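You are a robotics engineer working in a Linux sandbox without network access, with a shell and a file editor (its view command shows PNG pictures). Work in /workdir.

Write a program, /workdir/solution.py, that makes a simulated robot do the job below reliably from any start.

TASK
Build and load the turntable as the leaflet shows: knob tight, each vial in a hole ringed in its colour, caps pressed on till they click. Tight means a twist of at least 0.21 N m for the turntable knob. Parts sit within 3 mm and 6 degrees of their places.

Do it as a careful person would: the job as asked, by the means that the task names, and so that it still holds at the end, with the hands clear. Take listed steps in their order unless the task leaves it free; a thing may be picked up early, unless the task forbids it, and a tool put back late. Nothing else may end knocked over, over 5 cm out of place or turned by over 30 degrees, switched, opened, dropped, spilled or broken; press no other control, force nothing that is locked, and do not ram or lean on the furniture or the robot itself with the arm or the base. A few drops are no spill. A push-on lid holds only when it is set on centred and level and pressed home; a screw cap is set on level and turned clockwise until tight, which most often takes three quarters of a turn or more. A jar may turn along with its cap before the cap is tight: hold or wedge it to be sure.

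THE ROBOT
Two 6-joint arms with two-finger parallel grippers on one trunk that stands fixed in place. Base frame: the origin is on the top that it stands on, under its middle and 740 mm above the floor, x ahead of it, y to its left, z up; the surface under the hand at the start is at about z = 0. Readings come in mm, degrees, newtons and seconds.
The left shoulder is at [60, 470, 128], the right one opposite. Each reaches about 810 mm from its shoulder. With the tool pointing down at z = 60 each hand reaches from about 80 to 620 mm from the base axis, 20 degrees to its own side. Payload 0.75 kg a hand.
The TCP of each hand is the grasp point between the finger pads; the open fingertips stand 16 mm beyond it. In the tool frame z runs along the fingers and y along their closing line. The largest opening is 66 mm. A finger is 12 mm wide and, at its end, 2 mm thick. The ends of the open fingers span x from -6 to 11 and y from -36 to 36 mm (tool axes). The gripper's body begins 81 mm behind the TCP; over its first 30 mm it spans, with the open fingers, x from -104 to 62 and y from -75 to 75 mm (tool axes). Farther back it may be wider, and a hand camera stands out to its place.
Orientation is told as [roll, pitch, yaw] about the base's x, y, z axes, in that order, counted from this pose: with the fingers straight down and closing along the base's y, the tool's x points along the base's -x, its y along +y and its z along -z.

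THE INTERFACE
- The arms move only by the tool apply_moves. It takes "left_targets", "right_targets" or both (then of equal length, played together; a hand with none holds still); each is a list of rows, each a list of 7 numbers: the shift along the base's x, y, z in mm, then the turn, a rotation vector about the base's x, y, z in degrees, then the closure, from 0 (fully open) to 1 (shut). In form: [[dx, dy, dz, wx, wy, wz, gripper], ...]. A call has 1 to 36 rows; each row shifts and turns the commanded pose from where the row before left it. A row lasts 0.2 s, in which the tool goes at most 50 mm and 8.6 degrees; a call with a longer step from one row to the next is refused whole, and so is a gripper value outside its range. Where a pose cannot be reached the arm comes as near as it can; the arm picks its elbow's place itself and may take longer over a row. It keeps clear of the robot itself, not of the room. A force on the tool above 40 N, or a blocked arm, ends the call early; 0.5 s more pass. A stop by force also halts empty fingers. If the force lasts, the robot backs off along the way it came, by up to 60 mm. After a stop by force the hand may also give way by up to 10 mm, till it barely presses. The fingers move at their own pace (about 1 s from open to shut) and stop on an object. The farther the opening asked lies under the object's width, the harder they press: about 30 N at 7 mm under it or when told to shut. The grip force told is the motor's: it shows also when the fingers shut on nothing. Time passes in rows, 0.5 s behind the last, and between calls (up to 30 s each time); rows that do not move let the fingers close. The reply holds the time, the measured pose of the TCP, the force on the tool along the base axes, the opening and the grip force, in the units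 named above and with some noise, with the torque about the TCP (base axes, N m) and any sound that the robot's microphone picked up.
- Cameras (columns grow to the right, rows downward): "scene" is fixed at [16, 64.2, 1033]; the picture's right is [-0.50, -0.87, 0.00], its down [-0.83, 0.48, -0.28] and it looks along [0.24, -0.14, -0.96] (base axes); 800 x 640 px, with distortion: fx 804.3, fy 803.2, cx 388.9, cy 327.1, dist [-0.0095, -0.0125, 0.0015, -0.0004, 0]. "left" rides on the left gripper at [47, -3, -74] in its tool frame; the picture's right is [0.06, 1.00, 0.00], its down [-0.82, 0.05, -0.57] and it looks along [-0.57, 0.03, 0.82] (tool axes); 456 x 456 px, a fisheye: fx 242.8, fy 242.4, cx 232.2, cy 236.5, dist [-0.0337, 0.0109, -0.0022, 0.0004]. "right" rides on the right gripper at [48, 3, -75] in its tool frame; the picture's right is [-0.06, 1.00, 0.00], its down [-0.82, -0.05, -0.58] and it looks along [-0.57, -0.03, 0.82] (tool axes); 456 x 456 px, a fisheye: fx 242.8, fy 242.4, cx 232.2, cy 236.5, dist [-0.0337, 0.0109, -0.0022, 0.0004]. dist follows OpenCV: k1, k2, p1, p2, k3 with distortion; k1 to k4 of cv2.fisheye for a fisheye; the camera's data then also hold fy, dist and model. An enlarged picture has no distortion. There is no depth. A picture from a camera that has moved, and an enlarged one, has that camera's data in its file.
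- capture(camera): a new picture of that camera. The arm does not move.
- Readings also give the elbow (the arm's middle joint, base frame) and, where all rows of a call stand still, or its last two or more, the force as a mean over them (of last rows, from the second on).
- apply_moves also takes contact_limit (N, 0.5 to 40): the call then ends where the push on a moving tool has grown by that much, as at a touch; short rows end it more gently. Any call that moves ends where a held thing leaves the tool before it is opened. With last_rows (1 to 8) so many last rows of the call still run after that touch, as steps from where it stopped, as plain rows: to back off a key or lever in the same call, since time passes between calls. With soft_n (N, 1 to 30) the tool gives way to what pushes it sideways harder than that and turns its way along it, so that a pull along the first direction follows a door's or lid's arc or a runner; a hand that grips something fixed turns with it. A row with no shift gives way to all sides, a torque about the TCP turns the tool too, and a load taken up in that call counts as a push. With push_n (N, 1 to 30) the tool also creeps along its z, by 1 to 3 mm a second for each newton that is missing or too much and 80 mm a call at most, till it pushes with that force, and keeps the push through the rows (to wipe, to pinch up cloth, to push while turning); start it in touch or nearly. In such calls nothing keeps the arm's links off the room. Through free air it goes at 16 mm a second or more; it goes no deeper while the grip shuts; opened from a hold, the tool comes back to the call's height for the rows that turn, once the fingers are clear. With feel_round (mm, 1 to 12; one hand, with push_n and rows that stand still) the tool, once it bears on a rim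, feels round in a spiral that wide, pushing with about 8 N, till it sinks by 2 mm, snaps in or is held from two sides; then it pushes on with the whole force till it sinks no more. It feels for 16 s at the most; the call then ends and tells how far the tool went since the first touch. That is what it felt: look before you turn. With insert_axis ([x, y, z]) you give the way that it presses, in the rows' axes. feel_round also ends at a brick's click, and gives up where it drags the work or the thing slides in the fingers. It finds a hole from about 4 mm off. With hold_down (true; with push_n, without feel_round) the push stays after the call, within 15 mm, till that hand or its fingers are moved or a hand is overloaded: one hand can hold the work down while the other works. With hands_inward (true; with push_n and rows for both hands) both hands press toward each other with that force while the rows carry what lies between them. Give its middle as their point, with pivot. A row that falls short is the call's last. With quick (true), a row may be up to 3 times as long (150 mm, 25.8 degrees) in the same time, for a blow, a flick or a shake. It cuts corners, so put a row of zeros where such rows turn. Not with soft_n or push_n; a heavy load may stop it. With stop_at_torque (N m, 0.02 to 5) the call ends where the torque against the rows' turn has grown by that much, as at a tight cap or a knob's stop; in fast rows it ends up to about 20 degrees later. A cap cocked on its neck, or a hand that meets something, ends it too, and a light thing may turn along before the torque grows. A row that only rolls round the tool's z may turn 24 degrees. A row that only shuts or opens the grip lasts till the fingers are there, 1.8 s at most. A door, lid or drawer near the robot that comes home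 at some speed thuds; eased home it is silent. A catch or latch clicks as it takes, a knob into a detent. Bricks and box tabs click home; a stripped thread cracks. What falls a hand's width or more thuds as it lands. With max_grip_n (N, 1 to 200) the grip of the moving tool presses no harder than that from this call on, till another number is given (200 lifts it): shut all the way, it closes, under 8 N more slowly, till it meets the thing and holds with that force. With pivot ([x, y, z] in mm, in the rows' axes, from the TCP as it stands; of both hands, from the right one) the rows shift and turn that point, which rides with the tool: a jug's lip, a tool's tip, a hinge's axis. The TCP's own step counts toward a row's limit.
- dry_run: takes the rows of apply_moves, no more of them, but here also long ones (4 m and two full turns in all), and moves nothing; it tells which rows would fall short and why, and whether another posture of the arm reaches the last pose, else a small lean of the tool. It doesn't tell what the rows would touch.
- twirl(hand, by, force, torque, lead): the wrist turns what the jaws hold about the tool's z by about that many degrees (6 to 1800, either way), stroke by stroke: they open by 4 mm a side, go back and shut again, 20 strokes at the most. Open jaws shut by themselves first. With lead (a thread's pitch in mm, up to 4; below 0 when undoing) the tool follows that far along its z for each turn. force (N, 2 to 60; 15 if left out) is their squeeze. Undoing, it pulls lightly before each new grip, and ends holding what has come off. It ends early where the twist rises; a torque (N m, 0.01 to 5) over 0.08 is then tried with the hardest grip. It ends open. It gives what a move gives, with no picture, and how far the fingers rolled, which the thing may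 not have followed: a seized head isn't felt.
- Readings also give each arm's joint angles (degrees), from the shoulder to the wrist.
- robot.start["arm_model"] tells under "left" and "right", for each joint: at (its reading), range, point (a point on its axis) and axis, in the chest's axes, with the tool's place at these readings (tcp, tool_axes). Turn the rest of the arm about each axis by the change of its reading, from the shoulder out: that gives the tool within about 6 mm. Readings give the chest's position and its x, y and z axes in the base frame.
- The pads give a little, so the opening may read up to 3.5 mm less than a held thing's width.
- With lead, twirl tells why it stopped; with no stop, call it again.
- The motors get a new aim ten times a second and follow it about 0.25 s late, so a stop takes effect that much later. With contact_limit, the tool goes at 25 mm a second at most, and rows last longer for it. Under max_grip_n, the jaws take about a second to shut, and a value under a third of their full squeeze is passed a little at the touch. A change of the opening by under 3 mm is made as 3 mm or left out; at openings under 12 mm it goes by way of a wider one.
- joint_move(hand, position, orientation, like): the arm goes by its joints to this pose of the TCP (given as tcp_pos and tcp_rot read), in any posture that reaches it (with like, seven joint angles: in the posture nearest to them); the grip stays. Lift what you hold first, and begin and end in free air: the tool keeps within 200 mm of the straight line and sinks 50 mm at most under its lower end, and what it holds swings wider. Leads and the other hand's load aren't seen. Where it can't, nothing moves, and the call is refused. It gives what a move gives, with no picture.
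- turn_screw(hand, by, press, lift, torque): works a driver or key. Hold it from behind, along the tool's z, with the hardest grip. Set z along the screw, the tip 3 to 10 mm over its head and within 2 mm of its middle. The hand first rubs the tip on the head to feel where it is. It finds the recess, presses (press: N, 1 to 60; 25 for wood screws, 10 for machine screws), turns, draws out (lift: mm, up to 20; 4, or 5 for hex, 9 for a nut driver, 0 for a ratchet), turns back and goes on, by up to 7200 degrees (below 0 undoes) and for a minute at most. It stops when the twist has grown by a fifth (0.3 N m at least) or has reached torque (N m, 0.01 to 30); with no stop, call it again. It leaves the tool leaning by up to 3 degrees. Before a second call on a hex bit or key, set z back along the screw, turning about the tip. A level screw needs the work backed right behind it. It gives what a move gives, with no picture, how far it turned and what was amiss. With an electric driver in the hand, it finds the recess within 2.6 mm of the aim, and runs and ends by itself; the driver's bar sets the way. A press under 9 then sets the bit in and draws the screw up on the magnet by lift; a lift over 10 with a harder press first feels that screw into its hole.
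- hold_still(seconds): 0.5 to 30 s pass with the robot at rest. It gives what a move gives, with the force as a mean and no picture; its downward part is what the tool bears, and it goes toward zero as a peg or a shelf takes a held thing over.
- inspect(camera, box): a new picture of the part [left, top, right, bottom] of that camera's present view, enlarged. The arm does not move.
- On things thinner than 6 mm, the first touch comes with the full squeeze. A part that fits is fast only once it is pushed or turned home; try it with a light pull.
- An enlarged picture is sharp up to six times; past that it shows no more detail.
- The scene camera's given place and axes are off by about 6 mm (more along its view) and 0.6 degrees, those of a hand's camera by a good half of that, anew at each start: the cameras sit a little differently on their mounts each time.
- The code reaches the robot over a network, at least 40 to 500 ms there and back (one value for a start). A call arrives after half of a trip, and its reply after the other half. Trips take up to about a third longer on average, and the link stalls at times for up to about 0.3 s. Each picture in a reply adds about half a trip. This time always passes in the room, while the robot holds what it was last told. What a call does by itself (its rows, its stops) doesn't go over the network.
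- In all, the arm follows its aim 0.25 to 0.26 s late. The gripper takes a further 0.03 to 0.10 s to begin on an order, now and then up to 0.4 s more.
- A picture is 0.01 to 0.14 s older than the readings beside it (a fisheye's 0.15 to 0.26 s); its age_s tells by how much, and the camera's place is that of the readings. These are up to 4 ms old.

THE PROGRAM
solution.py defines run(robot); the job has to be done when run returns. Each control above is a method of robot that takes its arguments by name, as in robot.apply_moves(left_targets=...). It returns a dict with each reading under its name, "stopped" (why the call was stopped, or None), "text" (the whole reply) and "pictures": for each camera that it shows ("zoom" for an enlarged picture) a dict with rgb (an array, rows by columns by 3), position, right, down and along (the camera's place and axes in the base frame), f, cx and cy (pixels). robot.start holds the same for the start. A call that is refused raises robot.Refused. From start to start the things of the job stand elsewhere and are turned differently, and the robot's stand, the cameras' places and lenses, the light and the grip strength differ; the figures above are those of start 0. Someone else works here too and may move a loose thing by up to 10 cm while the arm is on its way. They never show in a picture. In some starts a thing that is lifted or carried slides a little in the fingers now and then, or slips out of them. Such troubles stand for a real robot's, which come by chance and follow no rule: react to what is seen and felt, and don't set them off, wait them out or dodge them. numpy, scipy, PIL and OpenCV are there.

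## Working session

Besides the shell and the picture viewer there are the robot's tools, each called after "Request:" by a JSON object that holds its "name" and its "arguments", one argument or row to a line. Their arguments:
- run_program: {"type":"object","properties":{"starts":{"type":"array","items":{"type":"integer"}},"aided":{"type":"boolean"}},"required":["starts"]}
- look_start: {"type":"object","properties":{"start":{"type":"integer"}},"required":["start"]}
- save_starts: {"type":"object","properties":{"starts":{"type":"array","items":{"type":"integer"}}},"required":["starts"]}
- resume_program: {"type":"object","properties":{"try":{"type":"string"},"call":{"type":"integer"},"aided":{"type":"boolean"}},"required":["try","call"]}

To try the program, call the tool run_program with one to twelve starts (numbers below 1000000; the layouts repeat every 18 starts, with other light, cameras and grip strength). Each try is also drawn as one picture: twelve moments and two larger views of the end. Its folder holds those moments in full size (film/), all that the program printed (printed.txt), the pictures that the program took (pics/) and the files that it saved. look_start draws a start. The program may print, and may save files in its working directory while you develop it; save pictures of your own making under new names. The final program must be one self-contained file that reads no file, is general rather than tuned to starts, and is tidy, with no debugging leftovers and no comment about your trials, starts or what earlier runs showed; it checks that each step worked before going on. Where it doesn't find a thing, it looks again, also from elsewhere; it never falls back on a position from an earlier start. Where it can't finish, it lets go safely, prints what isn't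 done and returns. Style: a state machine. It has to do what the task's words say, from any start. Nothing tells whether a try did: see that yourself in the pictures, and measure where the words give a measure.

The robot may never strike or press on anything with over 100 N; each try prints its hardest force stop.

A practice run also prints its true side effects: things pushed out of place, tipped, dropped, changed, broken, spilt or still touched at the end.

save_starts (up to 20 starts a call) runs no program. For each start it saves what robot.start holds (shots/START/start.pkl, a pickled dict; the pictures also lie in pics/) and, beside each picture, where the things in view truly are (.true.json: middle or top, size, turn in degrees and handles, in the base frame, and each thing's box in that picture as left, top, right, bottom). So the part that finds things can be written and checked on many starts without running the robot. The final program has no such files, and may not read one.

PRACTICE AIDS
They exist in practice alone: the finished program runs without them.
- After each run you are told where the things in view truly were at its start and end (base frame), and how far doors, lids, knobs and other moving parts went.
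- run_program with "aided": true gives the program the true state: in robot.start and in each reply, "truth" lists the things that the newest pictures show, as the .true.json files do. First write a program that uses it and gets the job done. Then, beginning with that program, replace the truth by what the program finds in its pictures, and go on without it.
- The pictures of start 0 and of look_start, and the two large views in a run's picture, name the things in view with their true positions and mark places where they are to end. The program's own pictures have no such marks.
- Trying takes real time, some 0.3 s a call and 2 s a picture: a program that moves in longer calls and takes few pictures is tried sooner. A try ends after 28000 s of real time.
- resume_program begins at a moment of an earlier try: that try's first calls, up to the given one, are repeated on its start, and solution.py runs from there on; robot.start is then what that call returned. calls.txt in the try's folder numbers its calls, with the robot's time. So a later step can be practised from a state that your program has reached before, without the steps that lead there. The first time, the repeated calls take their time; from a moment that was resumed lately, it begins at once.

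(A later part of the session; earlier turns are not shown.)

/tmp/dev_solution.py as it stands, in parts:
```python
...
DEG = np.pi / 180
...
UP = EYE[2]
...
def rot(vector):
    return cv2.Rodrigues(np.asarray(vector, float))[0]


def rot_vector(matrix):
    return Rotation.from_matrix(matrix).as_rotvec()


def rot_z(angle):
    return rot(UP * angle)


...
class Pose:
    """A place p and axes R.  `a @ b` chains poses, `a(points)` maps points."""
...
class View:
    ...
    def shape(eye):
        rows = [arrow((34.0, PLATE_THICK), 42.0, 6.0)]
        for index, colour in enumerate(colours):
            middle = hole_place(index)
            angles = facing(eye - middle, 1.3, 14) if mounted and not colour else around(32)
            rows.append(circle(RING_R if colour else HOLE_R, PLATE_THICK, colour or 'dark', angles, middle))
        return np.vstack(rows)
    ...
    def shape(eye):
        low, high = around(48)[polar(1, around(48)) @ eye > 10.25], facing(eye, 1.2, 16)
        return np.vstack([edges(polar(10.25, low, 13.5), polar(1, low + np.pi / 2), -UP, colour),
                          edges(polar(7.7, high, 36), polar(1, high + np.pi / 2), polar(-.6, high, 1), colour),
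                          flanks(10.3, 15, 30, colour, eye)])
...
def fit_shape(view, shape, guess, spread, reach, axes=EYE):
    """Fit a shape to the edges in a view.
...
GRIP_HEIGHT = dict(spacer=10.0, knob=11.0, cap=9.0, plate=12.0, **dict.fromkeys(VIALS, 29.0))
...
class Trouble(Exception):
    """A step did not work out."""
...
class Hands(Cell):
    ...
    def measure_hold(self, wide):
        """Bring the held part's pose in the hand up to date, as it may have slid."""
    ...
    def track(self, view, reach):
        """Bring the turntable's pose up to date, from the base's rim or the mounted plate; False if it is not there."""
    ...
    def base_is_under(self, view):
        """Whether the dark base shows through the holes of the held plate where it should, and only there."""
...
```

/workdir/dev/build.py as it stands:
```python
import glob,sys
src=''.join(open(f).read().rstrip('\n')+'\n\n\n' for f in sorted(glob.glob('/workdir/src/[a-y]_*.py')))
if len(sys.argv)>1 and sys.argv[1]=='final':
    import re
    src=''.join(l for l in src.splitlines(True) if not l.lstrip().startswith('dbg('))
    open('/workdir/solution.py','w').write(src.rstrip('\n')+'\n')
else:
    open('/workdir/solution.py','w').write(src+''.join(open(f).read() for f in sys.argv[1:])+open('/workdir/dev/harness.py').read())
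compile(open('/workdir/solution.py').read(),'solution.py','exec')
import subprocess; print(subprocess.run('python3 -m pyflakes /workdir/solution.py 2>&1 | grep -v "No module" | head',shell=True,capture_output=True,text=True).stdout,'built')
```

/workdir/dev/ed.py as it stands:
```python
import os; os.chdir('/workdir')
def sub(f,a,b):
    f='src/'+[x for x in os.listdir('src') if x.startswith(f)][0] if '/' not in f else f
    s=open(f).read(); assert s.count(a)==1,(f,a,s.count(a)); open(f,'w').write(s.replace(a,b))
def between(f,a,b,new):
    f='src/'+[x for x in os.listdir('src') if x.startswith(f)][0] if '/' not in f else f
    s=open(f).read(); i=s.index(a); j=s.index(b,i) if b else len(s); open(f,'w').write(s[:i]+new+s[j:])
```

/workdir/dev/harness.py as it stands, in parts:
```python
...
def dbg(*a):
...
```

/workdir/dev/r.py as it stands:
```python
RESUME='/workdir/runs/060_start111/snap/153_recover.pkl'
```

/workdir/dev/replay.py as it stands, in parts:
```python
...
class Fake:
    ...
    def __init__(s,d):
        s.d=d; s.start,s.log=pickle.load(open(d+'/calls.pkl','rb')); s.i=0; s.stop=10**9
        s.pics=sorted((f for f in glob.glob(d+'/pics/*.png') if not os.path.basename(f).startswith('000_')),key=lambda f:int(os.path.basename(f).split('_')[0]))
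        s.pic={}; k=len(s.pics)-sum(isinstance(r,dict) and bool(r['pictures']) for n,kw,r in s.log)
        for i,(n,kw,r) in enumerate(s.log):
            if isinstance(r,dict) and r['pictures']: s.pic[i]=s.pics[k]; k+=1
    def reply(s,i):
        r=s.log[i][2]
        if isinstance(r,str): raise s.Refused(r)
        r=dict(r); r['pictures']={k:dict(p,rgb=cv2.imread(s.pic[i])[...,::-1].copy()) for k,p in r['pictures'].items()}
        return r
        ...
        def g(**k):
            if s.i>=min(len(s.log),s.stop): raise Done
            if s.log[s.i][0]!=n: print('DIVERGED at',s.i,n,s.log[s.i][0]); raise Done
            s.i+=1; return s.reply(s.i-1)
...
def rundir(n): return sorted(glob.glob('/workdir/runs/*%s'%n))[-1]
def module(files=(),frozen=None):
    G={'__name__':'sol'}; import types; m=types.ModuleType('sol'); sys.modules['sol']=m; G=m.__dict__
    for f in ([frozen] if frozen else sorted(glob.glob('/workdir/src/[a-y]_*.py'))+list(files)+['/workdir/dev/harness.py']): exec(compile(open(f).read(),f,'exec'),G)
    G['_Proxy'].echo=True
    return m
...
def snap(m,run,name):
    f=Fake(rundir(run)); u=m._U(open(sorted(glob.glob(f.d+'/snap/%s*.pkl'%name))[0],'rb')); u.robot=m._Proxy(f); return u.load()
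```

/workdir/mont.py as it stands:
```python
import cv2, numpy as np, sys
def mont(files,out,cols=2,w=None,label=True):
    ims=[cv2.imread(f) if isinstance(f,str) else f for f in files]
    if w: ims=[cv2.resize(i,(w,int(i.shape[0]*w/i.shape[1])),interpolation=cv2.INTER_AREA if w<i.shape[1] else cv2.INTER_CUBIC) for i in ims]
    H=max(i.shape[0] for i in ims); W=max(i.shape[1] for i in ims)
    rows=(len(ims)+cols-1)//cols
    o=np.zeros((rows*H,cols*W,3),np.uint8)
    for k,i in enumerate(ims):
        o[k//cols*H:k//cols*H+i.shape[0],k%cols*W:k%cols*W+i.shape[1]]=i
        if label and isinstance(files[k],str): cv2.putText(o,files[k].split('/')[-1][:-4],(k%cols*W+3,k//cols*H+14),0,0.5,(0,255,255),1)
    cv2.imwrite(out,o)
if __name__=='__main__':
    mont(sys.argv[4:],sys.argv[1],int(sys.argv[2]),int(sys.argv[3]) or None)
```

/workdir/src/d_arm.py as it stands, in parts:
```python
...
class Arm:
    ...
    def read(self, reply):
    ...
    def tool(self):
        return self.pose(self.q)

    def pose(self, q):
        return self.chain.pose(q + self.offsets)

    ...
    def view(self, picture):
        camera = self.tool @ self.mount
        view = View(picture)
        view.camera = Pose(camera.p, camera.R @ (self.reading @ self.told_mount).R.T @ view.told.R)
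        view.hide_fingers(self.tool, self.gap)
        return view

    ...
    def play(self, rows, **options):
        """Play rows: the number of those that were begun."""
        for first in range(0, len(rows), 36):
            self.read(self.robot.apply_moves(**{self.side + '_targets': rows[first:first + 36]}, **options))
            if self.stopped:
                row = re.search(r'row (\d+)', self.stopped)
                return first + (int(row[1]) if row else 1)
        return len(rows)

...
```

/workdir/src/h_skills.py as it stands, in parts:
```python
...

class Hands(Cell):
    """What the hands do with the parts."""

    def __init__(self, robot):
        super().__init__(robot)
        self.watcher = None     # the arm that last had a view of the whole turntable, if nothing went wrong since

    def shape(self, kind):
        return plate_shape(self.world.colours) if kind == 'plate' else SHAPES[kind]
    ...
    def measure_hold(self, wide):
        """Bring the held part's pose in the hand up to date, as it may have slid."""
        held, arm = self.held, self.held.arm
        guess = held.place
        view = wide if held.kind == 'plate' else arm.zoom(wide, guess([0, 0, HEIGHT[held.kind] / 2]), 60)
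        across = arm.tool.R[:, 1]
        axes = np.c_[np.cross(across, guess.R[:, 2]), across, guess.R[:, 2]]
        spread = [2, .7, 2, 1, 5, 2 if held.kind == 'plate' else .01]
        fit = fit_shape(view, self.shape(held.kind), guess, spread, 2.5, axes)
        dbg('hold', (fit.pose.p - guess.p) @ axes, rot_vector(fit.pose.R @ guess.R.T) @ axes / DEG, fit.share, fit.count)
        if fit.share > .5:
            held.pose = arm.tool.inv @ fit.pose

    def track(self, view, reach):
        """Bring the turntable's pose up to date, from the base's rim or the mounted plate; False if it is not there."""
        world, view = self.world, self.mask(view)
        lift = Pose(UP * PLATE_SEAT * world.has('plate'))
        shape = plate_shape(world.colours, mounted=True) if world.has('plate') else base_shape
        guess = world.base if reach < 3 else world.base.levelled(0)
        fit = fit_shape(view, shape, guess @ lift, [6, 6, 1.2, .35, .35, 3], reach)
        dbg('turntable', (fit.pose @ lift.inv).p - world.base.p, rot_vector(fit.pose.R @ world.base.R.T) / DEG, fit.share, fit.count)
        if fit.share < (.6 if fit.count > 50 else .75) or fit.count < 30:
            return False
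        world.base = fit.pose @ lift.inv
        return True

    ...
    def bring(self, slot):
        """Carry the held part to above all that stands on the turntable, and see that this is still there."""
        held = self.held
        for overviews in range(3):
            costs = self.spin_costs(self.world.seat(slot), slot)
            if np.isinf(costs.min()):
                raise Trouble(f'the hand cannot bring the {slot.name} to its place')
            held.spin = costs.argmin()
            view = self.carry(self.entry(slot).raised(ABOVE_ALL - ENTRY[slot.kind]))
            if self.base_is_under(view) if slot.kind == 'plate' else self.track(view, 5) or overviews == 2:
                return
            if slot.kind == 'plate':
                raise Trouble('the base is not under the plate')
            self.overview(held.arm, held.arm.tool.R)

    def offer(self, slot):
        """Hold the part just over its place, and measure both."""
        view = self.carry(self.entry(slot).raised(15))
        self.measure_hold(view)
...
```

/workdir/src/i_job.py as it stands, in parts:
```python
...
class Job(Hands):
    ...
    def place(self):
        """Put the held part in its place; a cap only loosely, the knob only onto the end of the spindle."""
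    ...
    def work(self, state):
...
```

```bash
cd /workdir/dev; cat > t70.py <<'E'
from replay import *
m=module(); np.set_printoptions(precision=1,suppress=True,linewidth=200)
j=snap(m,'064_start136','162_place'); f=Fake(rundir('064_start136')); h=j.held; arm=h.arm
for n in (164,166,177,186,197,205,216):
    i=n-1
    k=max(k for k in range(i) if f.log[k][0]=='apply_moves'); arm.read(f.log[k][2])
    v=arm.view(f.reply(i)['pictures'][arm.side]); g=h.place
    across=arm.tool.R[:,1]; axes=np.c_[np.cross(across,g.R[:,2]),across,g.R[:,2]]
    best=None
    for t in range(-24,25,4):
      for tip in (0,-8,8):
        g2=m.Pose(g.p,m.rot(axes[:,1]*tip*m.DEG)@m.rot(axes[:,2]*t*m.DEG)@g.R)
        fit=m.fit_shape(v,j.shape('plate'),g2,[2,.7,2,1,5,2],2.5,axes)
        if best is None or fit.share>best[0].share: best=fit,t,tip
    fit=best[0]; print(n,best[1:],round(fit.share,2),(fit.pose.p-g.p)@axes,m.rot_vector(fit.pose.R@g.R.T)@axes/m.DEG)
E
python3 t70.py; grep -h "\] hold" ../runs/06*/dbg.txt | awk '$NF>120' | sed 's/.*\] \[//; s/\]/ /' | awk '{a=$3<0?-$3:$3; b=$2<0?-$2:$2; print int(a), int(b)}' | sort | uniq -c
```

```text
164 (12, 0) 0.91 [ 0.8 -0.0  0.2] [-0.2 -0.7  6.9]
166 (4, -8) 0.9 [ 0.8 -0.0  0.2] [-0.3 -0.7  6.9]
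177 (4, 8) 0.89 [ 0.3 -0.0  0.5] [-0.3  0.8  9.5]
186 (8, 8) 0.86 [ 0.2 -0.1  0.4] [-0.3  0.9  9.8]
197 (16, 8) 0.9 [0.3 0.0 0.8] [ 0.1 -0.3 11.7]
205 (12, 8) 0.89 [ 0.3 -0.0  0.8] [ 0.1  0.2 12.2]
216 (16, -8) 0.92 [ 0.3 -0.2  0.8] [ 0.0  0.2 12.2]
     36 0 0
      2 0 1
      2 1 0
      1 1 1
      1 3 4
```

```bash
cd /workdir/dev; cat > /tmp/e.py <<'E'
from ed import *
between('h_skills',"        fit = fit_shape(view, self.shape(held.kind), guess, spread, 2.5, axes)","    def track(self","""        fit = fit_shape(view, self.shape(held.kind), guess, spread, 2.5, axes)
        if fit.share <= .5:
            fits = [fit_shape(view, self.shape(held.kind), slid, spread, 2.5, axes)
                    for slid in slides(held.kind, guess, axes)]
            fit = max([fit] + [other for other in fits if other.share > .7], key=lambda other: other.share)
        dbg('hold', (fit.pose.p - guess.p) @ axes, rot_vector(fit.pose.R @ guess.R.T) @ axes / DEG, fit.share, fit.count)
        if fit.share > .5:
            held.pose = arm.tool.inv @ fit.pose

""")
sub('h_skills',"""class Hands(Cell):""","""def slides(kind, pose, axes):
    \"\"\"Poses that a held part may have slid into: swung between the pads, and turned or shifted along its axis.\"\"\"
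    pads = Pose(pose(UP * GRIP_HEIGHT[kind]), axes)
    moves = [Pose(R=rot_z(turn * DEG)) for turn in range(-32, 33, 8)] if kind == 'plate' else [
        Pose(UP * shift) for shift in (0, -4, 4)]
    return [pads @ Pose(R=rot([0, tip * DEG, 0])) @ move @ pads.inv @ pose for tip in (0, -10, 10) for move in moves]


class Hands(Cell):""")
sub('h_skills',"""            if self.base_is_under(view) if slot.kind == 'plate' else self.track(view, 5) or overviews == 2:
                return
            if slot.kind == 'plate':
                raise Trouble('the base is not under the plate')
""","""            if slot.kind == 'plate':
                self.measure_hold(view)
                if not self.base_is_under(view):
                    raise Trouble('the base is not under the plate')
            if slot.kind == 'plate' or self.track(view, 5) or overviews == 2:
                return
""")
E
PYTHONPATH=. python3 /tmp/e.py; cd ..; cat > dev/x1.py <<'E'
def resumed(job,name):
    job.work(job.place) if False else None
    state=job.place()
    print(state.__name__, job.world.base.p)
    job.held=None
E
echo "RESUME='/workdir/runs/064_start136/snap/162_place.pkl'" > dev/r.py; python3 dev/build.py dev/r.py dev/x1.py
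```

```text
 built
```

Request:
{"name": "resume_program", "arguments": {
  "try": "runs/064_start136",
  "call": 162
}}

```text
start 136: the program ran to its end; ended at 344 s after 22 calls; force stops 0; side effects: none; picture: runs/065_start136/film.png
truly, at the start (base frame, mm): turntable base middle [350.0, -136.0, 35.0], turned -98.0 degrees; brass spacer middle [217.0, 118.0, 8.0], turned 108.0 degrees; brass spacer middle [83.0, 27.0, 8.0], turned 3.0 degrees; brass spacer middle [271.0, 87.0, 8.0], turned -177.0 degrees; hole plate middle [405.0, 126.0, 9.0], turned -98.0 degrees; blue banded vial middle [578.0, -331.0, 23.0], turned 143.0 degrees; orange banded vial middle [156.0, -157.0, 23.0], turned 77.0 degrees; green banded vial middle [307.0, -400.0, 23.0], turned 154.0 degrees; orange banded vial middle [301.0, -476.0, 23.0], turned -63.0 degrees; green banded vial middle [322.0, -295.0, 23.0], turned -120.0 degrees; blue banded vial middle [491.0, -39.0, 23.0], turned -51.0 degrees; turntable knob middle [246.0, 33.0, 8.0], turned -140.0 degrees; snap cap middle [255.0, -318.0, 6.0], turned -80.0 degrees; snap cap middle [516.0, -403.0, 6.0], turned 93.0 degrees; snap cap middle [206.0, -269.0, 6.0], turned -141.0 degrees; snap cap middle [251.0, -432.0, 6.0], turned -144.0 degrees
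truly, at the end (base frame, mm): turntable base middle [350.0, -136.0, 35.0], turned -98.0 degrees; brass spacer middle [384.0, -141.0, 32.0], turned 23.0 degrees; brass spacer middle [334.0, -166.0, 32.0], turned 165.0 degrees; hole plate middle [350.0, -136.0, 49.0], turned -97.0 degrees; blue banded vial middle [578.0, -331.0, 23.0], turned 143.0 degrees; orange banded vial middle [156.0, -157.0, 23.0], turned 77.0 degrees; green banded vial middle [307.0, -400.0, 23.0], turned 154.0 degrees; orange banded vial middle [301.0, -476.0, 23.0], turned -63.0 degrees; green banded vial middle [322.0, -295.0, 23.0], turned -120.0 degrees; blue banded vial middle [491.0, -39.0, 23.0], turned -51.0 degrees; turntable knob middle [246.0, 33.0, 8.0], turned -140.0 degrees; snap cap middle [255.0, -318.0, 6.0], turned -80.0 degrees; snap cap middle [516.0, -403.0, 6.0], turned 93.0 degrees; snap cap middle [206.0, -269.0, 6.0], turned -141.0 degrees; snap cap middle [176.0, -384.0, 6.0], turned 159.0 degrees; snap cap middle [220.0, -216.0, 6.0], turned -42.0 degrees
fill [ 359.0 -137.4   -0.7]
calls 22 real 23
```

```bash
cd /workdir; grep "hold\|bear\|under" runs/065_start136/dbg.txt; python3 dev/build.py; rm -rf bak/src_v9; cp -r src bak/src_v9
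```

```text
[164] hold [ 0.9 -0.0  0.3] [-0.3 -0.7  6.9] 0.9 182
[164] under 44 44 0 65
[166] hold [-0.0 -0.1 -0.0] [-0.0  0.0 -0.1] 0.91 182
[181] bear 7 [-0.4 -1.3  7.0]  [-5.0 -3.7  6.9] 
[182] bear 8 [ 0.1 -1.2  0.7] stopped in row 4: it sank and bears again, or is held from two sides [0.6 1.0 1.7] 
 built
```

Request:
{"name": "run_program", "arguments": {
  "starts": [145,146,147,148,149,150,151,152,153,154,155,156]
}}

```text
start 145: the program ran to its end; ended at 1372 s after 654 calls; force stops 0; side effects: none; picture: runs/066_start145/film.png
truly, at the start (base frame, mm): turntable base middle [347.0, -35.0, 35.0], turned -91.0 degrees; brass spacer middle [338.0, 389.0, 8.0], turned 104.0 degrees; brass spacer middle [149.0, 102.0, 8.0], turned -97.0 degrees; brass spacer middle [87.0, 181.0, 8.0], turned -164.0 degrees; hole plate middle [406.0, 209.0, 9.0], turned -94.0 degrees; blue banded vial middle [395.0, 89.0, 23.0], turned -93.0 degrees; orange banded vial middle [164.0, -362.0, 23.0], turned -57.0 degrees; green banded vial middle [474.0, -109.0, 23.0], turned 95.0 degrees; orange banded vial middle [102.0, -71.0, 23.0], turned -141.0 degrees; green banded vial middle [190.0, -128.0, 23.0], turned 161.0 degrees; blue banded vial middle [281.0, -187.0, 23.0], turned 153.0 degrees; turntable knob middle [247.0, 176.0, 8.0], turned -122.0 degrees; snap cap middle [493.0, -215.0, 6.0], turned 155.0 degrees; snap cap middle [462.0, -51.0, 6.0], turned -152.0 degrees; snap cap middle [315.0, -260.0, 6.0], turned 60.0 degrees; snap cap middle [170.0, -68.0, 6.0], turned -163.0 degrees
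truly, at the end (base frame, mm): turntable base middle [347.0, -35.0, 35.0], turned -91.0 degrees; hole plate middle [347.0, -35.0, 49.0], turned -90.0 degrees; blue banded vial middle [285.0, -35.0, 47.0], turned -109.0 degrees; orange banded vial middle [391.0, -79.0, 47.0], turned -57.0 degrees; green banded vial middle [347.0, -97.0, 47.0], turned 124.0 degrees; orange banded vial middle [304.0, -79.0, 47.0], turned 173.0 degrees; green banded vial middle [408.0, -35.0, 47.0], turned 116.0 degrees; blue banded vial middle [391.0, 9.0, 47.0], turned 121.0 degrees; turntable knob middle [347.0, -35.0, 66.0], turned -176.0 degrees; snap cap middle [391.0, -79.0, 67.0], turned 141.0 degrees; snap cap middle [304.0, -79.0, 68.0], turned -77.0 degrees; snap cap middle [347.0, -97.0, 67.0], turned 74.0 degrees; snap cap middle [285.0, -35.0, 67.0], turned -179.0 degrees; snap cap middle [391.0, 9.0, 68.0], turned -159.0 degrees; snap cap middle [408.0, -35.0, 67.0], turned -53.0 degrees; gas inlet tube middle [371.0, 470.0, 54.0], turned -90.0 degrees
The turntable is built and loaded.
calls 654 real 758

start 146: the program ran to its end; ended at 1480 s after 707 calls; force stops 0; side effects: none; picture: runs/066_start146/film.png
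truly, at the start (base frame, mm): turntable base middle [328.0, -25.0, 35.0], turned -4.0 degrees; brass spacer middle [232.0, -155.0, 8.0], turned -70.0 degrees; brass spacer middle [166.0, 45.0, 8.0], turned 168.0 degrees; brass spacer middle [178.0, 270.0, 8.0], turned 179.0 degrees; hole plate middle [337.0, 268.0, 9.0], turned -29.0 degrees; blue banded vial middle [162.0, -86.0, 23.0], turned -87.0 degrees; orange banded vial middle [316.0, -174.0, 23.0], turned -176.0 degrees; green banded vial middle [315.0, -344.0, 23.0], turned 90.0 degrees; orange banded vial middle [162.0, -374.0, 23.0], turned -179.0 degrees; green banded vial middle [631.0, -226.0, 23.0], turned -54.0 degrees; blue banded vial middle [173.0, -231.0, 23.0], turned 45.0 degrees; turntable knob middle [104.0, 134.0, 8.0], turned -85.0 degrees; snap cap middle [194.0, -34.0, 6.0], turned -3.0 degrees; snap cap middle [315.0, -302.0, 6.0], turned -5.0 degrees; snap cap middle [424.0, -143.0, 6.0], turned -19.0 degrees; snap cap middle [113.0, -229.0, 6.0], turned -59.0 degrees
truly, at the end (base frame, mm): turntable base middle [327.0, -24.0, 35.0], turned -6.0 degrees; hole plate middle [327.0, -24.0, 49.0], turned -6.0 degrees; blue banded vial middle [321.0, -85.0, 47.0], turned -109.0 degrees; orange banded vial middle [367.0, -73.0, 47.0], turned -171.0 degrees; green banded vial middle [334.0, 39.0, 47.0], turned 127.0 degrees; orange banded vial middle [376.0, 15.0, 47.0], turned 84.0 degrees; green banded vial middle [389.0, -31.0, 47.0], turned 63.0 degrees; blue banded vial middle [288.0, 24.0, 47.0], turned 40.0 degrees; turntable knob middle [327.0, -24.0, 66.0], turned -129.0 degrees; snap cap middle [367.0, -73.0, 67.0], turned -40.0 degrees; snap cap middle [376.0, 15.0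, 67.0], turned 19.0 degrees; snap cap middle [321.0, -85.0, 67.0], turned -41.0 degrees; snap cap middle [334.0, 39.0, 67.0], turned -65.0 degrees; snap cap middle [288.0, 24.0, 68.0], turned -6.0 degrees; snap cap middle [389.0, -31.0, 68.0], turned 3.0 degrees; gas inlet tube middle [371.0, 470.0, 54.0], turned -90.0 degrees
The turntable is built and loaded.
calls 707 real 807

start 147: the program ran to its end; ended at 786 s after 345 calls; force stops 0; side effects: none; picture: runs/066_start147/film.png
truly, at the start (base frame, mm): turntable base middle [281.0, -23.0, 35.0], turned -88.0 degrees; brass spacer middle [222.0, 181.0, 8.0], turned -58.0 degrees; brass spacer middle [-13.0, 128.0, 8.0], turned 43.0 degrees; brass spacer middle [269.0, 98.0, 8.0], turned 136.0 degrees; hole plate middle [352.0, 225.0, 9.0], turned 7.0 degrees; blue banded vial middle [233.0, -186.0, 23.0], turned 134.0 degrees; orange banded vial middle [154.0, 149.0, 23.0], turned -12.0 degrees; green banded vial middle [93.0, -155.0, 23.0], turned -8.0 degrees; orange banded vial middle [366.0, -326.0, 23.0], turned 25.0 degrees; green banded vial middle [418.0, -90.0, 23.0], turned -116.0 degrees; blue banded vial middle [142.0, -138.0, 23.0], turned 133.0 degrees; turntable knob middle [95.0, 284.0, 8.0], turned 117.0 degrees; snap cap middle [544.0, -183.0, 6.0], turned 23.0 degrees; snap cap middle [416.0, 14.0, 6.0], turned -167.0 degrees; snap cap middle [312.0, -321.0, 6.0], turned 160.0 degrees; snap cap middle [50.0, -104.0, 6.0], turned 61.0 degrees
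truly, at the end (base frame, mm): turntable base middle [281.0, -23.0, 35.0], turned -88.0 degrees; hole plate middle [281.0, -24.0, 49.0], turned -88.0 degrees; blue banded vial middle [233.0, -186.0, 23.0], turned 134.0 degrees; orange banded vial middle [154.0, 149.0, 23.0], turned -12.0 degrees; green banded vial middle [93.0, -155.0, 23.0], turned -8.0 degrees; orange banded vial middle [366.0, -326.0, 23.0], turned 25.0 degrees; green banded vial middle [418.0, -90.0, 23.0], turned -116.0 degrees; blue banded vial middle [142.0, -138.0, 23.0], turned 133.0 degrees; turntable knob middle [278.0, -27.0, 76.0], turned -10.0 degrees; snap cap middle [544.0, -183.0, 6.0], turned 23.0 degrees; snap cap middle [416.0, 14.0, 6.0], turned -167.0 degrees; snap cap middle [312.0, -321.0, 6.0], turned 160.0 degrees; snap cap middle [50.0, -104.0, 6.0], turned 61.0 degrees; snap cap middle [116.0, -22.0, 6.0], turned -152.0 degrees; snap cap middle [79.0, -305.0, 6.0], turned 9.0 degrees; gas inlet tube middle [321.0, 520.0, 54.0], turned -90.0 degrees
check_knob: the knob is not in its place
check_knob: the knob is not in its place
check_knob: the knob is not in its place
relay: no part for the knob is to be had
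relay: no part for the knob is to be had
Not done: knob, vial in hole 1, vial in hole 2, vial in hole 3, vial in hole 4, vial in hole 5, vial in hole 6, cap in hole 1, cap in hole 2, cap in hole 3, cap in hole 4, cap in hole 5, cap in hole 6
calls 345 real 391

start 148: the program ran to its end; ended at 1527 s after 665 calls; force stops 0; side effects: none; picture: runs/066_start148/film.png
truly, at the start (base frame, mm): turntable base middle [330.0, -90.0, 35.0], turned -79.0 degrees; brass spacer middle [78.0, -45.0, 8.0], turned 17.0 degrees; brass spacer middle [135.0, -211.0, 8.0], turned 44.0 degrees; brass spacer middle [93.0, 71.0, 8.0], turned -23.0 degrees; hole plate middle [374.0, 107.0, 9.0], turned -89.0 degrees; blue banded vial middle [474.0, -95.0, 23.0], turned 58.0 degrees; orange banded vial middle [589.0, -287.0, 23.0], turned 160.0 degrees; green banded vial middle [292.0, -231.0, 23.0], turned -145.0 degrees; orange banded vial middle [539.0, -276.0, 23.0], turned 164.0 degrees; green banded vial middle [130.0, -110.0, 23.0], turned -5.0 degrees; blue banded vial middle [318.0, -305.0, 23.0], turned 87.0 degrees; turntable knob middle [217.0, 228.0, 8.0], turned -29.0 degrees; snap cap middle [476.0, -49.0, 6.0], turned 106.0 degrees; snap cap middle [276.0, -475.0, 6.0], turned 153.0 degrees; snap cap middle [175.0, -263.0, 6.0], turned -133.0 degrees; snap cap middle [131.0, -306.0, 6.0], turned -155.0 degrees
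truly, at the end (base frame, mm): turntable base middle [330.0, -91.0, 35.0], turned -80.0 degrees; hole plate middle [330.0, -91.0, 49.0], turned -80.0 degrees; blue banded vial middle [269.0, -102.0, 47.0], turned 72.0 degrees; orange banded vial middle [381.0, -127.0, 47.0], turned -85.0 degrees; green banded vial middle [341.0, -153.0, 47.0], turned -120.0 degrees; orange banded vial middle [294.0, -142.0, 47.0], turned 144.0 degrees; green banded vial middle [391.0, -80.0, 47.0], turned -55.0 degrees; blue banded vial middle [365.0, -41.0, 47.0], turned 127.0 degrees; turntable knob middle [330.0, -91.0, 66.0], turned -53.0 degrees; snap cap middle [294.0, -141.0, 68.0], turned 118.0 degrees; snap cap middle [365.0, -41.0, 67.0], turned -141.0 degrees; snap cap middle [269.0, -102.0, 68.0], turned -142.0 degrees; snap cap middle [381.0, -127.0, 68.0], turned -159.0 degrees; snap cap middle [391.0, -80.0, 67.0], turned 100.0 degrees; snap cap middle [341.0, -153.0, 68.0], turned 131.0 degrees; black indicator electrode middle [371.0, 460.0, 56.0], turned -90.0 degrees
place: the right arm did not arrive (stopped in row 6 (right hand): the held thing left the tool; the commanded pose is now the measured one)
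The turntable is built and loaded.
calls 665 real 832

start 149: the program ran to its end; ended at 1563 s after 678 calls; force stops 0; side effects: none; picture: runs/066_start149/film.png
truly, at the start (base frame, mm): turntable base middle [343.0, -62.0, 35.0], turned 7.0 degrees; brass spacer middle [206.0, 338.0, 8.0], turned 145.0 degrees; brass spacer middle [454.0, 77.0, 8.0], turned 65.0 degrees; brass spacer middle [254.0, 252.0, 8.0], turned -116.0 degrees; hole plate middle [397.0, 245.0, 9.0], turned -172.0 degrees; blue banded vial middle [355.0, -395.0, 23.0], turned -44.0 degrees; orange banded vial middle [575.0, -161.0, 23.0], turned -58.0 degrees; green banded vial middle [535.0, -206.0, 23.0], turned -58.0 degrees; orange banded vial middle [224.0, -338.0, 23.0], turned -97.0 degrees; green banded vial middle [490.0, -154.0, 23.0], turned -125.0 degrees; blue banded vial middle [269.0, -186.0, 23.0], turned -139.0 degrees; turntable knob middle [192.0, 55.0, 8.0], turned 127.0 degrees; snap cap middle [591.0, -238.0, 6.0], turned 84.0 degrees; snap cap middle [463.0, -24.0, 6.0], turned 77.0 degrees; snap cap middle [146.0, -228.0, 6.0], turned 27.0 degrees; snap cap middle [185.0, -46.0, 6.0], turned -29.0 degrees
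truly, at the end (base frame, mm): turntable base middle [343.0, -62.0, 35.0], turned 4.0 degrees; hole plate middle [343.0, -62.0, 49.0], turned 4.0 degrees; blue banded vial middle [296.0, -22.0, 47.0], turned 4.0 degrees; orange banded vial middle [390.0, -103.0, 47.0], turned -130.0 degrees; green banded vial middle [338.0, 0.0, 47.0], turned 5.0 degrees; orange banded vial middle [384.0, -16.0, 47.0], turned -66.0 degrees; green banded vial middle [405.0, -57.0, 47.0], turned -121.0 degrees; blue banded vial middle [348.0, -124.0, 47.0], turned -136.0 degrees; turntable knob middle [343.0, -62.0, 66.0], turned 81.0 degrees; snap cap middle [296.0, -22.0, 67.0], turned 133.0 degrees; snap cap middle [348.0, -124.0, 68.0], turned 6.0 degrees; snap cap middle [338.0, 0.0, 67.0], turned 16.0 degrees; snap cap middle [405.0, -57.0, 68.0], turned -56.0 degrees; snap cap middle [384.0, -16.0, 67.0], turned -2.0 degrees; snap cap middle [390.0, -103.0, 68.0], turned 122.0 degrees; rubber septum middle [319.0, 470.0, 35.0], turned -90.0 degrees
fetch: the cap is not where it was
The turntable is built and loaded.
calls 678 real 816

start 150: the program ran to its end; ended at 1206 s after 656 calls; force stops 0; side effects: none; picture: runs/066_start150/film.png
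truly, at the start (base frame, mm): turntable base middle [206.0, -60.0, 35.0], turned -81.0 degrees; brass spacer middle [-34.0, 148.0, 8.0], turned 101.0 degrees; brass spacer middle [55.0, 68.0, 8.0], turned 159.0 degrees; brass spacer middle [159.0, 70.0, 8.0], turned 104.0 degrees; hole plate middle [287.0, 191.0, 9.0], turned -90.0 degrees; blue banded vial middle [347.0, -113.0, 23.0], turned -148.0 degrees; orange banded vial middle [192.0, -286.0, 23.0], turned 94.0 degrees; green banded vial middle [418.0, -348.0, 23.0], turned 89.0 degrees; orange banded vial middle [147.0, -308.0, 23.0], turned -5.0 degrees; green banded vial middle [132.0, -362.0, 23.0], turned 36.0 degrees; blue banded vial middle [469.0, -244.0, 23.0], turned 10.0 degrees; turntable knob middle [276.0, 365.0, 8.0], turned 143.0 degrees; snap cap middle [106.0, 117.0, 6.0], turned -23.0 degrees; snap cap middle [332.0, -417.0, 6.0], turned -34.0 degrees; snap cap middle [73.0, -172.0, 6.0], turned -1.0 degrees; snap cap middle [341.0, 75.0, 6.0], turned 39.0 degrees
truly, at the end (base frame, mm): turntable base middle [206.0, -59.0, 35.0], turned -81.0 degrees; brass spacer middle [190.0, -30.0, 32.0], turned 172.0 degrees; hole plate middle [206.0, -60.0, 49.0], turned -81.0 degrees; blue banded vial middle [145.0, -69.0, 47.0], turned -123.0 degrees; orange banded vial middle [169.0, -110.0, 47.0], turned 119.0 degrees; green banded vial middle [267.0, -50.0, 47.0], turned 114.0 degrees; orange banded vial middle [256.0, -96.0, 47.0], turned 4.0 degrees; green banded vial middle [216.0, -122.0, 47.0], turned 48.0 degrees; blue banded vial middle [242.0, -9.0, 47.0], turned 83.0 degrees; turntable knob middle [206.0, -59.0, 66.0], turned 74.0 degrees; snap cap middle [256.0, -96.0,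 67.0], turned -41.0 degrees; snap cap middle [242.0, -9.0, 67.0], turned 22.0 degrees; snap cap middle [267.0, -50.0, 67.0], turned -9.0 degrees; snap cap middle [145.0, -69.0, 67.0], turned -4.0 degrees; snap cap middle [216.0, -122.0, 67.0], turned 26.0 degrees; snap cap middle [169.0, -110.0, 67.0], turned -180.0 degrees
The turntable is built and loaded.
calls 656 real 711

start 151: the program ran to its end; ended at 1145 s after 647 calls; force stops 0; side effects: none; picture: runs/066_start151/film.png
truly, at the start (base frame, mm): turntable base middle [272.0, -77.0, 35.0], turned -97.0 degrees; brass spacer middle [145.0, -89.0, 8.0], turned -69.0 degrees; brass spacer middle [400.0, 5.0, 8.0], turned 17.0 degrees; brass spacer middle [220.0, 54.0, 8.0], turned -113.0 degrees; hole plate middle [346.0, 261.0, 9.0], turned -3.0 degrees; blue banded vial middle [244.0, -419.0, 23.0], turned 33.0 degrees; orange banded vial middle [410.0, -64.0, 23.0], turned 107.0 degrees; green banded vial middle [117.0, -217.0, 23.0], turned -95.0 degrees; orange banded vial middle [285.0, -210.0, 23.0], turned -83.0 degrees; green banded vial middle [74.0, -311.0, 23.0], turned 132.0 degrees; blue banded vial middle [211.0, -353.0, 23.0], turned 166.0 degrees; turntable knob middle [144.0, 239.0, 8.0], turned 87.0 degrees; snap cap middle [80.0, 45.0, 6.0], turned -168.0 degrees; snap cap middle [182.0, -225.0, 6.0], turned 121.0 degrees; snap cap middle [185.0, -441.0, 6.0], turned -65.0 degrees; snap cap middle [467.0, -315.0, 6.0], turned -29.0 degrees
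truly, at the end (base frame, mm): turntable base middle [273.0, -78.0, 35.0], turned -99.0 degrees; hole plate middle [273.0, -78.0, 49.0], turned -99.0 degrees; blue banded vial middle [323.0, -41.0, 47.0], turned 83.0 degrees; orange banded vial middle [310.0, -129.0, 47.0], turned 99.0 degrees; green banded vial middle [263.0, -140.0, 47.0], turned -103.0 degrees; orange banded vial middle [223.0, -115.0, 47.0], turned -76.0 degrees; green banded vial middle [334.0, -89.0, 47.0], turned 67.0 degrees; blue banded vial middle [212.0, -69.0, 47.0], turned -157.0 degrees; turntable knob middle [273.0, -78.0, 66.0], turned 59.0 degrees; snap cap middle [334.0, -89.0, 67.0], turned -158.0 degrees; snap cap middle [213.0, -68.0, 68.0], turned 114.0 degrees; snap cap middle [323.0, -41.0, 67.0], turned -14.0 degrees; snap cap middle [310.0, -129.0, 67.0], turned 7.0 degrees; snap cap middle [223.0, -115.0, 67.0], turned 77.0 degrees; snap cap middle [263.0, -140.0, 67.0], turned -84.0 degrees; black indicator electrode middle [321.0, 460.0, 56.0], turned -90.0 degrees
The turntable is built and loaded.
calls 647 real 669

start 152: the program ran to its end; ended at 1601 s after 993 calls; force stops 0; side effects: none; picture: runs/066_start152/film.png
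truly, at the start (base frame, mm): turntable base middle [350.0, -49.0, 35.0], turned -91.0 degrees; brass spacer middle [301.0, -243.0, 8.0], turned -44.0 degrees; brass spacer middle [388.0, 61.0, 8.0], turned -51.0 degrees; brass spacer middle [411.0, 104.0, 8.0], turned -122.0 degrees; hole plate middle [289.0, 265.0, 9.0], turned -14.0 degrees; blue banded vial middle [487.0, -60.0, 23.0], turned -156.0 degrees; orange banded vial middle [62.0, -310.0, 23.0], turned -57.0 degrees; green banded vial middle [482.0, -203.0, 23.0], turned -92.0 degrees; orange banded vial middle [48.0, -243.0, 23.0], turned 77.0 degrees; green banded vial middle [207.0, -272.0, 23.0], turned -82.0 degrees; blue banded vial middle [215.0, 77.0, 23.0], turned -56.0 degrees; turntable knob middle [130.0, 91.0, 8.0], turned 80.0 degrees; snap cap middle [285.0, -178.0, 6.0], turned -51.0 degrees; snap cap middle [303.0, -423.0, 6.0], turned -87.0 degrees; snap cap middle [112.0, -86.0, 6.0], turned 58.0 degrees; snap cap middle [463.0, 84.0, 6.0], turned -137.0 degrees
truly, at the end (base frame, mm): turntable base middle [350.0, -49.0, 35.0], turned -91.0 degrees; brass spacer middle [384.0, -50.0, 32.0], turned 166.0 degrees; hole plate middle [351.0, -50.0, 49.0], turned -91.0 degrees; blue banded vial middle [396.0, -5.0, 48.0], turned -169.0 degrees; orange banded vial middle [394.0, -95.0, 47.0], turned -95.0 degrees; green banded vial middle [413.0, -51.0, 47.0], turned -64.0 degrees; orange banded vial middle [306.0, -92.0, 47.0], turned 60.0 degrees; green banded vial middle [350.0, -111.0, 47.0], turned -68.0 degrees; blue banded vial middle [289.0, -48.0, 47.0], turned -76.0 degrees; turntable knob middle [350.0, -49.0, 66.0], turned 29.0 degrees; snap cap middle [306.0, -92.0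, 67.0], turned -50.0 degrees; snap cap middle [413.0, -51.0, 67.0], turned -45.0 degrees; snap cap middle [350.0, -112.0, 68.0], turned 27.0 degrees; snap cap middle [394.0, -95.0, 67.0], turned -161.0 degrees; snap cap middle [397.0, 2.0, 68.0], turned 31.0 degrees; snap cap middle [289.0, -48.0, 67.0], turned 117.0 degrees
check_cap: the cap in hole 6 is not in its place
check_cap: the cap in hole 6 is not in its place
check_cap: the cap in hole 6 is not in its place
relay: no part for the cap in hole 6 is to be had
relay: no part for the cap in hole 6 is to be had
Not done: cap in hole 6
calls 993 real 1083

start 153: the program ran to its end; ended at 1341 s after 703 calls; force stops 0; side effects: none; picture: runs/066_start153/film.png
truly, at the start (base frame, mm): turntable base middle [310.0, -17.0, 35.0], turned 104.0 degrees; brass spacer middle [115.0, 60.0, 8.0], turned -151.0 degrees; brass spacer middle [121.0, 112.0, 8.0], turned 144.0 degrees; brass spacer middle [118.0, -52.0, 8.0], turned -78.0 degrees; hole plate middle [359.0, 244.0, 9.0], turned 88.0 degrees; blue banded vial middle [475.0, 53.0, 23.0], turned -123.0 degrees; orange banded vial middle [446.0, 107.0, 23.0], turned 168.0 degrees; green banded vial middle [378.0, -424.0, 23.0], turned -108.0 degrees; orange banded vial middle [150.0, -160.0, 23.0], turned 129.0 degrees; green banded vial middle [156.0, -116.0, 23.0], turned 141.0 degrees; blue banded vial middle [311.0, -201.0, 23.0], turned -4.0 degrees; turntable knob middle [232.0, 135.0, 8.0], turned -147.0 degrees; snap cap middle [261.0, -374.0, 6.0], turned -57.0 degrees; snap cap middle [556.0, -245.0, 6.0], turned -51.0 degrees; snap cap middle [318.0, -251.0, 6.0], turned 137.0 degrees; snap cap middle [156.0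, -247.0, 6.0], turned -27.0 degrees
truly, at the end (base frame, mm): turntable base middle [309.0, -17.0, 35.0], turned 103.0 degrees; brass spacer middle [328.0, -45.0, 32.0], turned -87.0 degrees; brass spacer middle [277.0, -25.0, 32.0], turned 82.0 degrees; hole plate middle [310.0, -17.0, 49.0], turned 103.0 degrees; blue banded vial middle [370.0, -2.0, 47.0], turned -136.0 degrees; orange banded vial middle [343.0, 37.0, 47.0], turned 150.0 degrees; green banded vial middle [250.0, -31.0, 47.0], turned -80.0 degrees; orange banded vial middle [257.0, 15.0, 47.0], turned 126.0 degrees; green banded vial middle [296.0, 44.0, 47.0], turned 152.0 degrees; blue banded vial middle [277.0, -69.0, 47.0], turned 38.0 degrees; turntable knob middle [309.0, -17.0, 66.0], turned -164.0 degrees; snap cap middle [250.0, -31.0, 67.0], turned -15.0 degrees; snap cap middle [277.0, -69.0, 67.0], turned 68.0 degrees; snap cap middle [370.0, -2.0, 67.0], turned 149.0 degrees; snap cap middle [343.0, 37.0, 67.0], turned -45.0 degrees; snap cap middle [296.0, 44.0, 67.0], turned -66.0 degrees
fetch: the plate is not where it was
The turntable is built and loaded.
calls 703 real 758

start 154: the program ran to its end; ended at 1223 s after 666 calls; force stops 0; side effects: none; picture: runs/066_start154/film.png
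truly, at the start (base frame, mm): turntable base middle [350.0, -136.0, 35.0], turned -98.0 degrees; brass spacer middle [217.0, 118.0, 8.0], turned 108.0 degrees; brass spacer middle [83.0, 27.0, 8.0], turned 3.0 degrees; brass spacer middle [271.0, 87.0, 8.0], turned -177.0 degrees; hole plate middle [405.0, 126.0, 9.0], turned -98.0 degrees; blue banded vial middle [579.0, -331.0, 23.0], turned 143.0 degrees; orange banded vial middle [156.0, -157.0, 23.0], turned 78.0 degrees; green banded vial middle [307.0, -400.0, 23.0], turned 154.0 degrees; orange banded vial middle [301.0, -476.0, 23.0], turned -63.0 degrees; green banded vial middle [322.0, -295.0, 23.0], turned -120.0 degrees; blue banded vial middle [491.0, -38.0, 23.0], turned -51.0 degrees; turntable knob middle [246.0, 33.0, 8.0], turned -140.0 degrees; snap cap middle [255.0, -318.0, 6.0], turned -80.0 degrees; snap cap middle [516.0, -403.0, 6.0], turned 93.0 degrees; snap cap middle [207.0, -269.0, 6.0], turned -141.0 degrees; snap cap middle [252.0, -432.0, 6.0], turned -144.0 degrees
truly, at the end (base frame, mm): turntable base middle [350.0, -136.0, 35.0], turned -98.0 degrees; brass spacer middle [343.0, -103.0, 32.0], turned 0.0 degrees; hole plate middle [350.0, -136.0, 49.0], turned -98.0 degrees; blue banded vial middle [399.0, -99.0, 47.0], turned -86.0 degrees; orange banded vial middle [301.0, -174.0, 47.0], turned 71.0 degrees; green banded vial middle [412.0, -145.0, 47.0], turned 161.0 degrees; orange banded vial middle [388.0, -186.0, 47.0], turned -26.0 degrees; green banded vial middle [341.0, -198.0, 47.0], turned -83.0 degrees; blue banded vial middle [289.0, -127.0, 47.0], turned -46.0 degrees; turntable knob middle [350.0, -136.0, 66.0], turned 174.0 degrees; snap cap middle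 [341.0, -198.0, 67.0], turned -71.0 degrees; snap cap middle [412.0, -145.0, 67.0], turned 129.0 degrees; snap cap middle [301.0, -174.0, 67.0], turned -148.0 degrees; snap cap middle [388.0, -186.0, 67.0], turned -123.0 degrees; snap cap middle [399.0, -99.0, 67.0], turned 178.0 degrees; snap cap middle [289.0, -127.0, 67.0], turned -61.0 degrees
The turntable is built and loaded.
calls 666 real 721

start 155: the program ran to its end; ended at 1411 s after 676 calls; force stops 0; side effects: none; picture: runs/066_start155/film.png
truly, at the start (base frame, mm): turntable base middle [274.0, -37.0, 35.0], turned 7.0 degrees; brass spacer middle [95.0, -52.0, 8.0], turned -152.0 degrees; brass spacer middle [416.0, -21.0, 8.0], turned 121.0 degrees; brass spacer middle [96.0, 305.0, 8.0], turned 142.0 degrees; hole plate middle [366.0, 192.0, 9.0], turned -59.0 degrees; blue banded vial middle [416.0, -142.0, 23.0], turned -85.0 degrees; orange banded vial middle [188.0, -335.0, 23.0], turned 62.0 degrees; green banded vial middle [554.0, -229.0, 23.0], turned -1.0 degrees; orange banded vial middle [269.0, -301.0, 23.0], turned 24.0 degrees; green banded vial middle [112.0, -108.0, 23.0], turned -104.0 degrees; blue banded vial middle [330.0, -375.0, 23.0], turned 28.0 degrees; turntable knob middle [123.0, 42.0, 8.0], turned -136.0 degrees; snap cap middle [563.0, -343.0, 6.0], turned 11.0 degrees; snap cap middle [277.0, -227.0, 6.0], turned -44.0 degrees; snap cap middle [457.0, -14.0, 6.0], turned 88.0 degrees; snap cap middle [320.0, -256.0, 6.0], turned -179.0 degrees
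truly, at the end (base frame, mm): turntable base middle [276.0, -39.0, 35.0], turned 5.0 degrees; brass spacer middle [272.0, -5.0, 32.0], turned -92.0 degrees; hole plate middle [275.0, -39.0, 49.0], turned 5.0 degrees; blue banded vial middle [281.0, -101.0, 47.0], turned -65.0 degrees; orange banded vial middle [314.0, 8.0, 47.0], turned 68.0 degrees; green banded vial middle [269.0, 22.0, 47.0], turned 36.0 degrees; orange banded vial middle [323.0, -79.0, 47.0], turned 45.0 degrees; green banded vial middle [337.0, -33.0, 47.0], turned -129.0 degrees; blue banded vial middle [227.0, 0.0, 47.0], turned 64.0 degrees; turntable knob middle [276.0, -39.0, 66.0], turned -134.0 degrees; snap cap middle [227.0, 0.0, 67.0], turned 76.0 degrees; snap cap middle [323.0, -79.0, 67.0], turned -39.0 degrees; snap cap middle [337.0, -33.0, 67.0], turned 91.0 degrees; snap cap middle [314.0, 9.0, 68.0], turned -158.0 degrees; snap cap middle [281.0, -101.0, 68.0], turned -24.0 degrees; snap cap middle [269.0, 22.0, 67.0], turned 16.0 degrees
fetch: the orange is not where it was
The turntable is built and loaded.
calls 676 real 760

start 156: the program ran to its end; ended at 1475 s after 698 calls; force stops 0; side effects: none; picture: runs/066_start156/film.png
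truly, at the start (base frame, mm): turntable base middle [355.0, 5.0, 35.0], turned 124.0 degrees; brass spacer middle [209.0, 82.0, 8.0], turned -38.0 degrees; brass spacer middle [321.0, -244.0, 8.0], turned -63.0 degrees; brass spacer middle [76.0, 218.0, 8.0], turned 166.0 degrees; hole plate middle [379.0, 230.0, 9.0], turned 172.0 degrees; blue banded vial middle [305.0, -306.0, 23.0], turned 32.0 degrees; orange banded vial middle [307.0, -381.0, 23.0], turned 6.0 degrees; green banded vial middle [260.0, -225.0, 23.0], turned -74.0 degrees; orange banded vial middle [366.0, -436.0, 23.0], turned 30.0 degrees; green banded vial middle [418.0, -358.0, 23.0], turned 62.0 degrees; blue banded vial middle [146.0, -137.0, 23.0], turned 170.0 degrees; turntable knob middle [193.0, 184.0, 8.0], turned 133.0 degrees; snap cap middle [543.0, -293.0, 6.0], turned -149.0 degrees; snap cap middle [428.0, -143.0, 6.0], turned -58.0 degrees; snap cap middle [160.0, -256.0, 6.0], turned -148.0 degrees; snap cap middle [170.0, -25.0, 6.0], turned 99.0 degrees
truly, at the end (base frame, mm): turntable base middle [355.0, 5.0, 35.0], turned 123.0 degrees; brass spacer middle [327.0, -13.0, 32.0], turned -80.0 degrees; hole plate middle [356.0, 5.0, 49.0], turned 123.0 degrees; blue banded vial middle [343.0, -56.0, 47.0], turned 44.0 degrees; orange banded vial middle [368.0, 66.0, 47.0], turned 47.0 degrees; green banded vial middle [322.0, 57.0, 47.0], turned -24.0 degrees; orange banded vial middle [295.0, 17.0, 47.0], turned 94.0 degrees; green banded vial middle [304.0, -30.0, 47.0], turned 65.0 degrees; blue banded vial middle [408.0, 39.0, 47.0], turned 147.0 degrees; turntable knob middle [355.0, 5.0, 66.0], turned 113.0 degrees; snap cap middle [295.0, 17.0, 67.0],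 turned -100.0 degrees; snap cap middle [408.0, 39.0, 67.0], turned -100.0 degrees; snap cap middle [322.0, 58.0, 68.0], turned -143.0 degrees; snap cap middle [368.0, 66.0, 67.0], turned 116.0 degrees; snap cap middle [304.0, -30.0, 67.0], turned -85.0 degrees; snap cap middle [343.0, -56.0, 67.0], turned 121.0 degrees
The turntable is built and loaded.
calls 698 real 794
```

```bash
cd /workdir; grep -v "examine\|settle" runs/066_start147/dbg.txt | sed -n '/== knob/,$p' | cut -c1-170 | head -48
```

```text
[169] == knob left 0.0 0.08 [ 93.1 280.8   0.0]
[176] gripped 30.7 32.9
[179] turntable [ 0.1 -0.8  0.3] [-0.1 -0.1  0.2] 0.9 156
[182] hold [-1.7 -0.1  2.6] [-0.1  0.7 -0.0] 0.89 71
[182] turntable [-0.2  0.2  0.2] [-0.0  0.1 -0.0] 0.94 156
[182] align [ 1.8 -3.3] 2.58 16.91
[183] align [-1.3 -0.0] 0.19 7.13
[184] align [ 0.9 -0.7] 0.58 4.09
[185] align [0.4 0.3] 0.51 2.39
[186] entry [ 0.3  0.9 11.3]  [0.2 0.5 5.1]
[187] bear 4 [ 0.0  0.6 10.5]  [0.2 1.7 5.4] 
[189] stroke -0.01 30.6 [ 1.3  2.0 29.2] 
[193] turntable [ 0.2 -0.4 -0.3] [ 0.3  0.3 -0.0] 0.97 190
[194] in place [ 0.2 -0.1  4.3] 0.1 80 0.2
[194] TROUBLE the knob is not in its place   
[194] state recover
[196] state resume
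[198] turntable [ 0.4  0.5 -0.3] [-0.3 -0.3  0.1] 0.92 238
[200] turntable [-0.5 -0.2  0.5] [-0.0  0.1 -0.1] 0.92 181
[201] in place [ 0.1 -0.0  6.3] 0.0 80 0.07
[201] TROUBLE the knob is not in its place   
[201] state recover
[203] state resume
[206] turntable [ 0.9 -0.5 -1.8] [ 0.3 -0.1  0.1] 0.93 238
[208] turntable [-0.7 -0.2  0.1] [0.0 0.1 0.1] 0.93 201
[209] in place [ 0.3 -0.2  1.1] 0.15 80 0.39
[209] TROUBLE the knob is not in its place   
[209] state recover
[211] state search
[211] search 0 ['knob'] [278.9 -25.3   0.0]
[220] state search
[220] search 1 ['knob'] [278.9 -25.3   0.0]
[257] state search
[257] search 2 ['knob'] [278.9 -25.3   0.0]
[297] state search
[297] search 3 ['knob'] [278.9 -25.3   0.0]
[340] state relay
[340] TROUBLE no part for the knob is to be had   
[340] state recover
[342] state relay
[342] TROUBLE no part for the knob is to be had   
[342] state recover
[344] state review
[344] state finish
```

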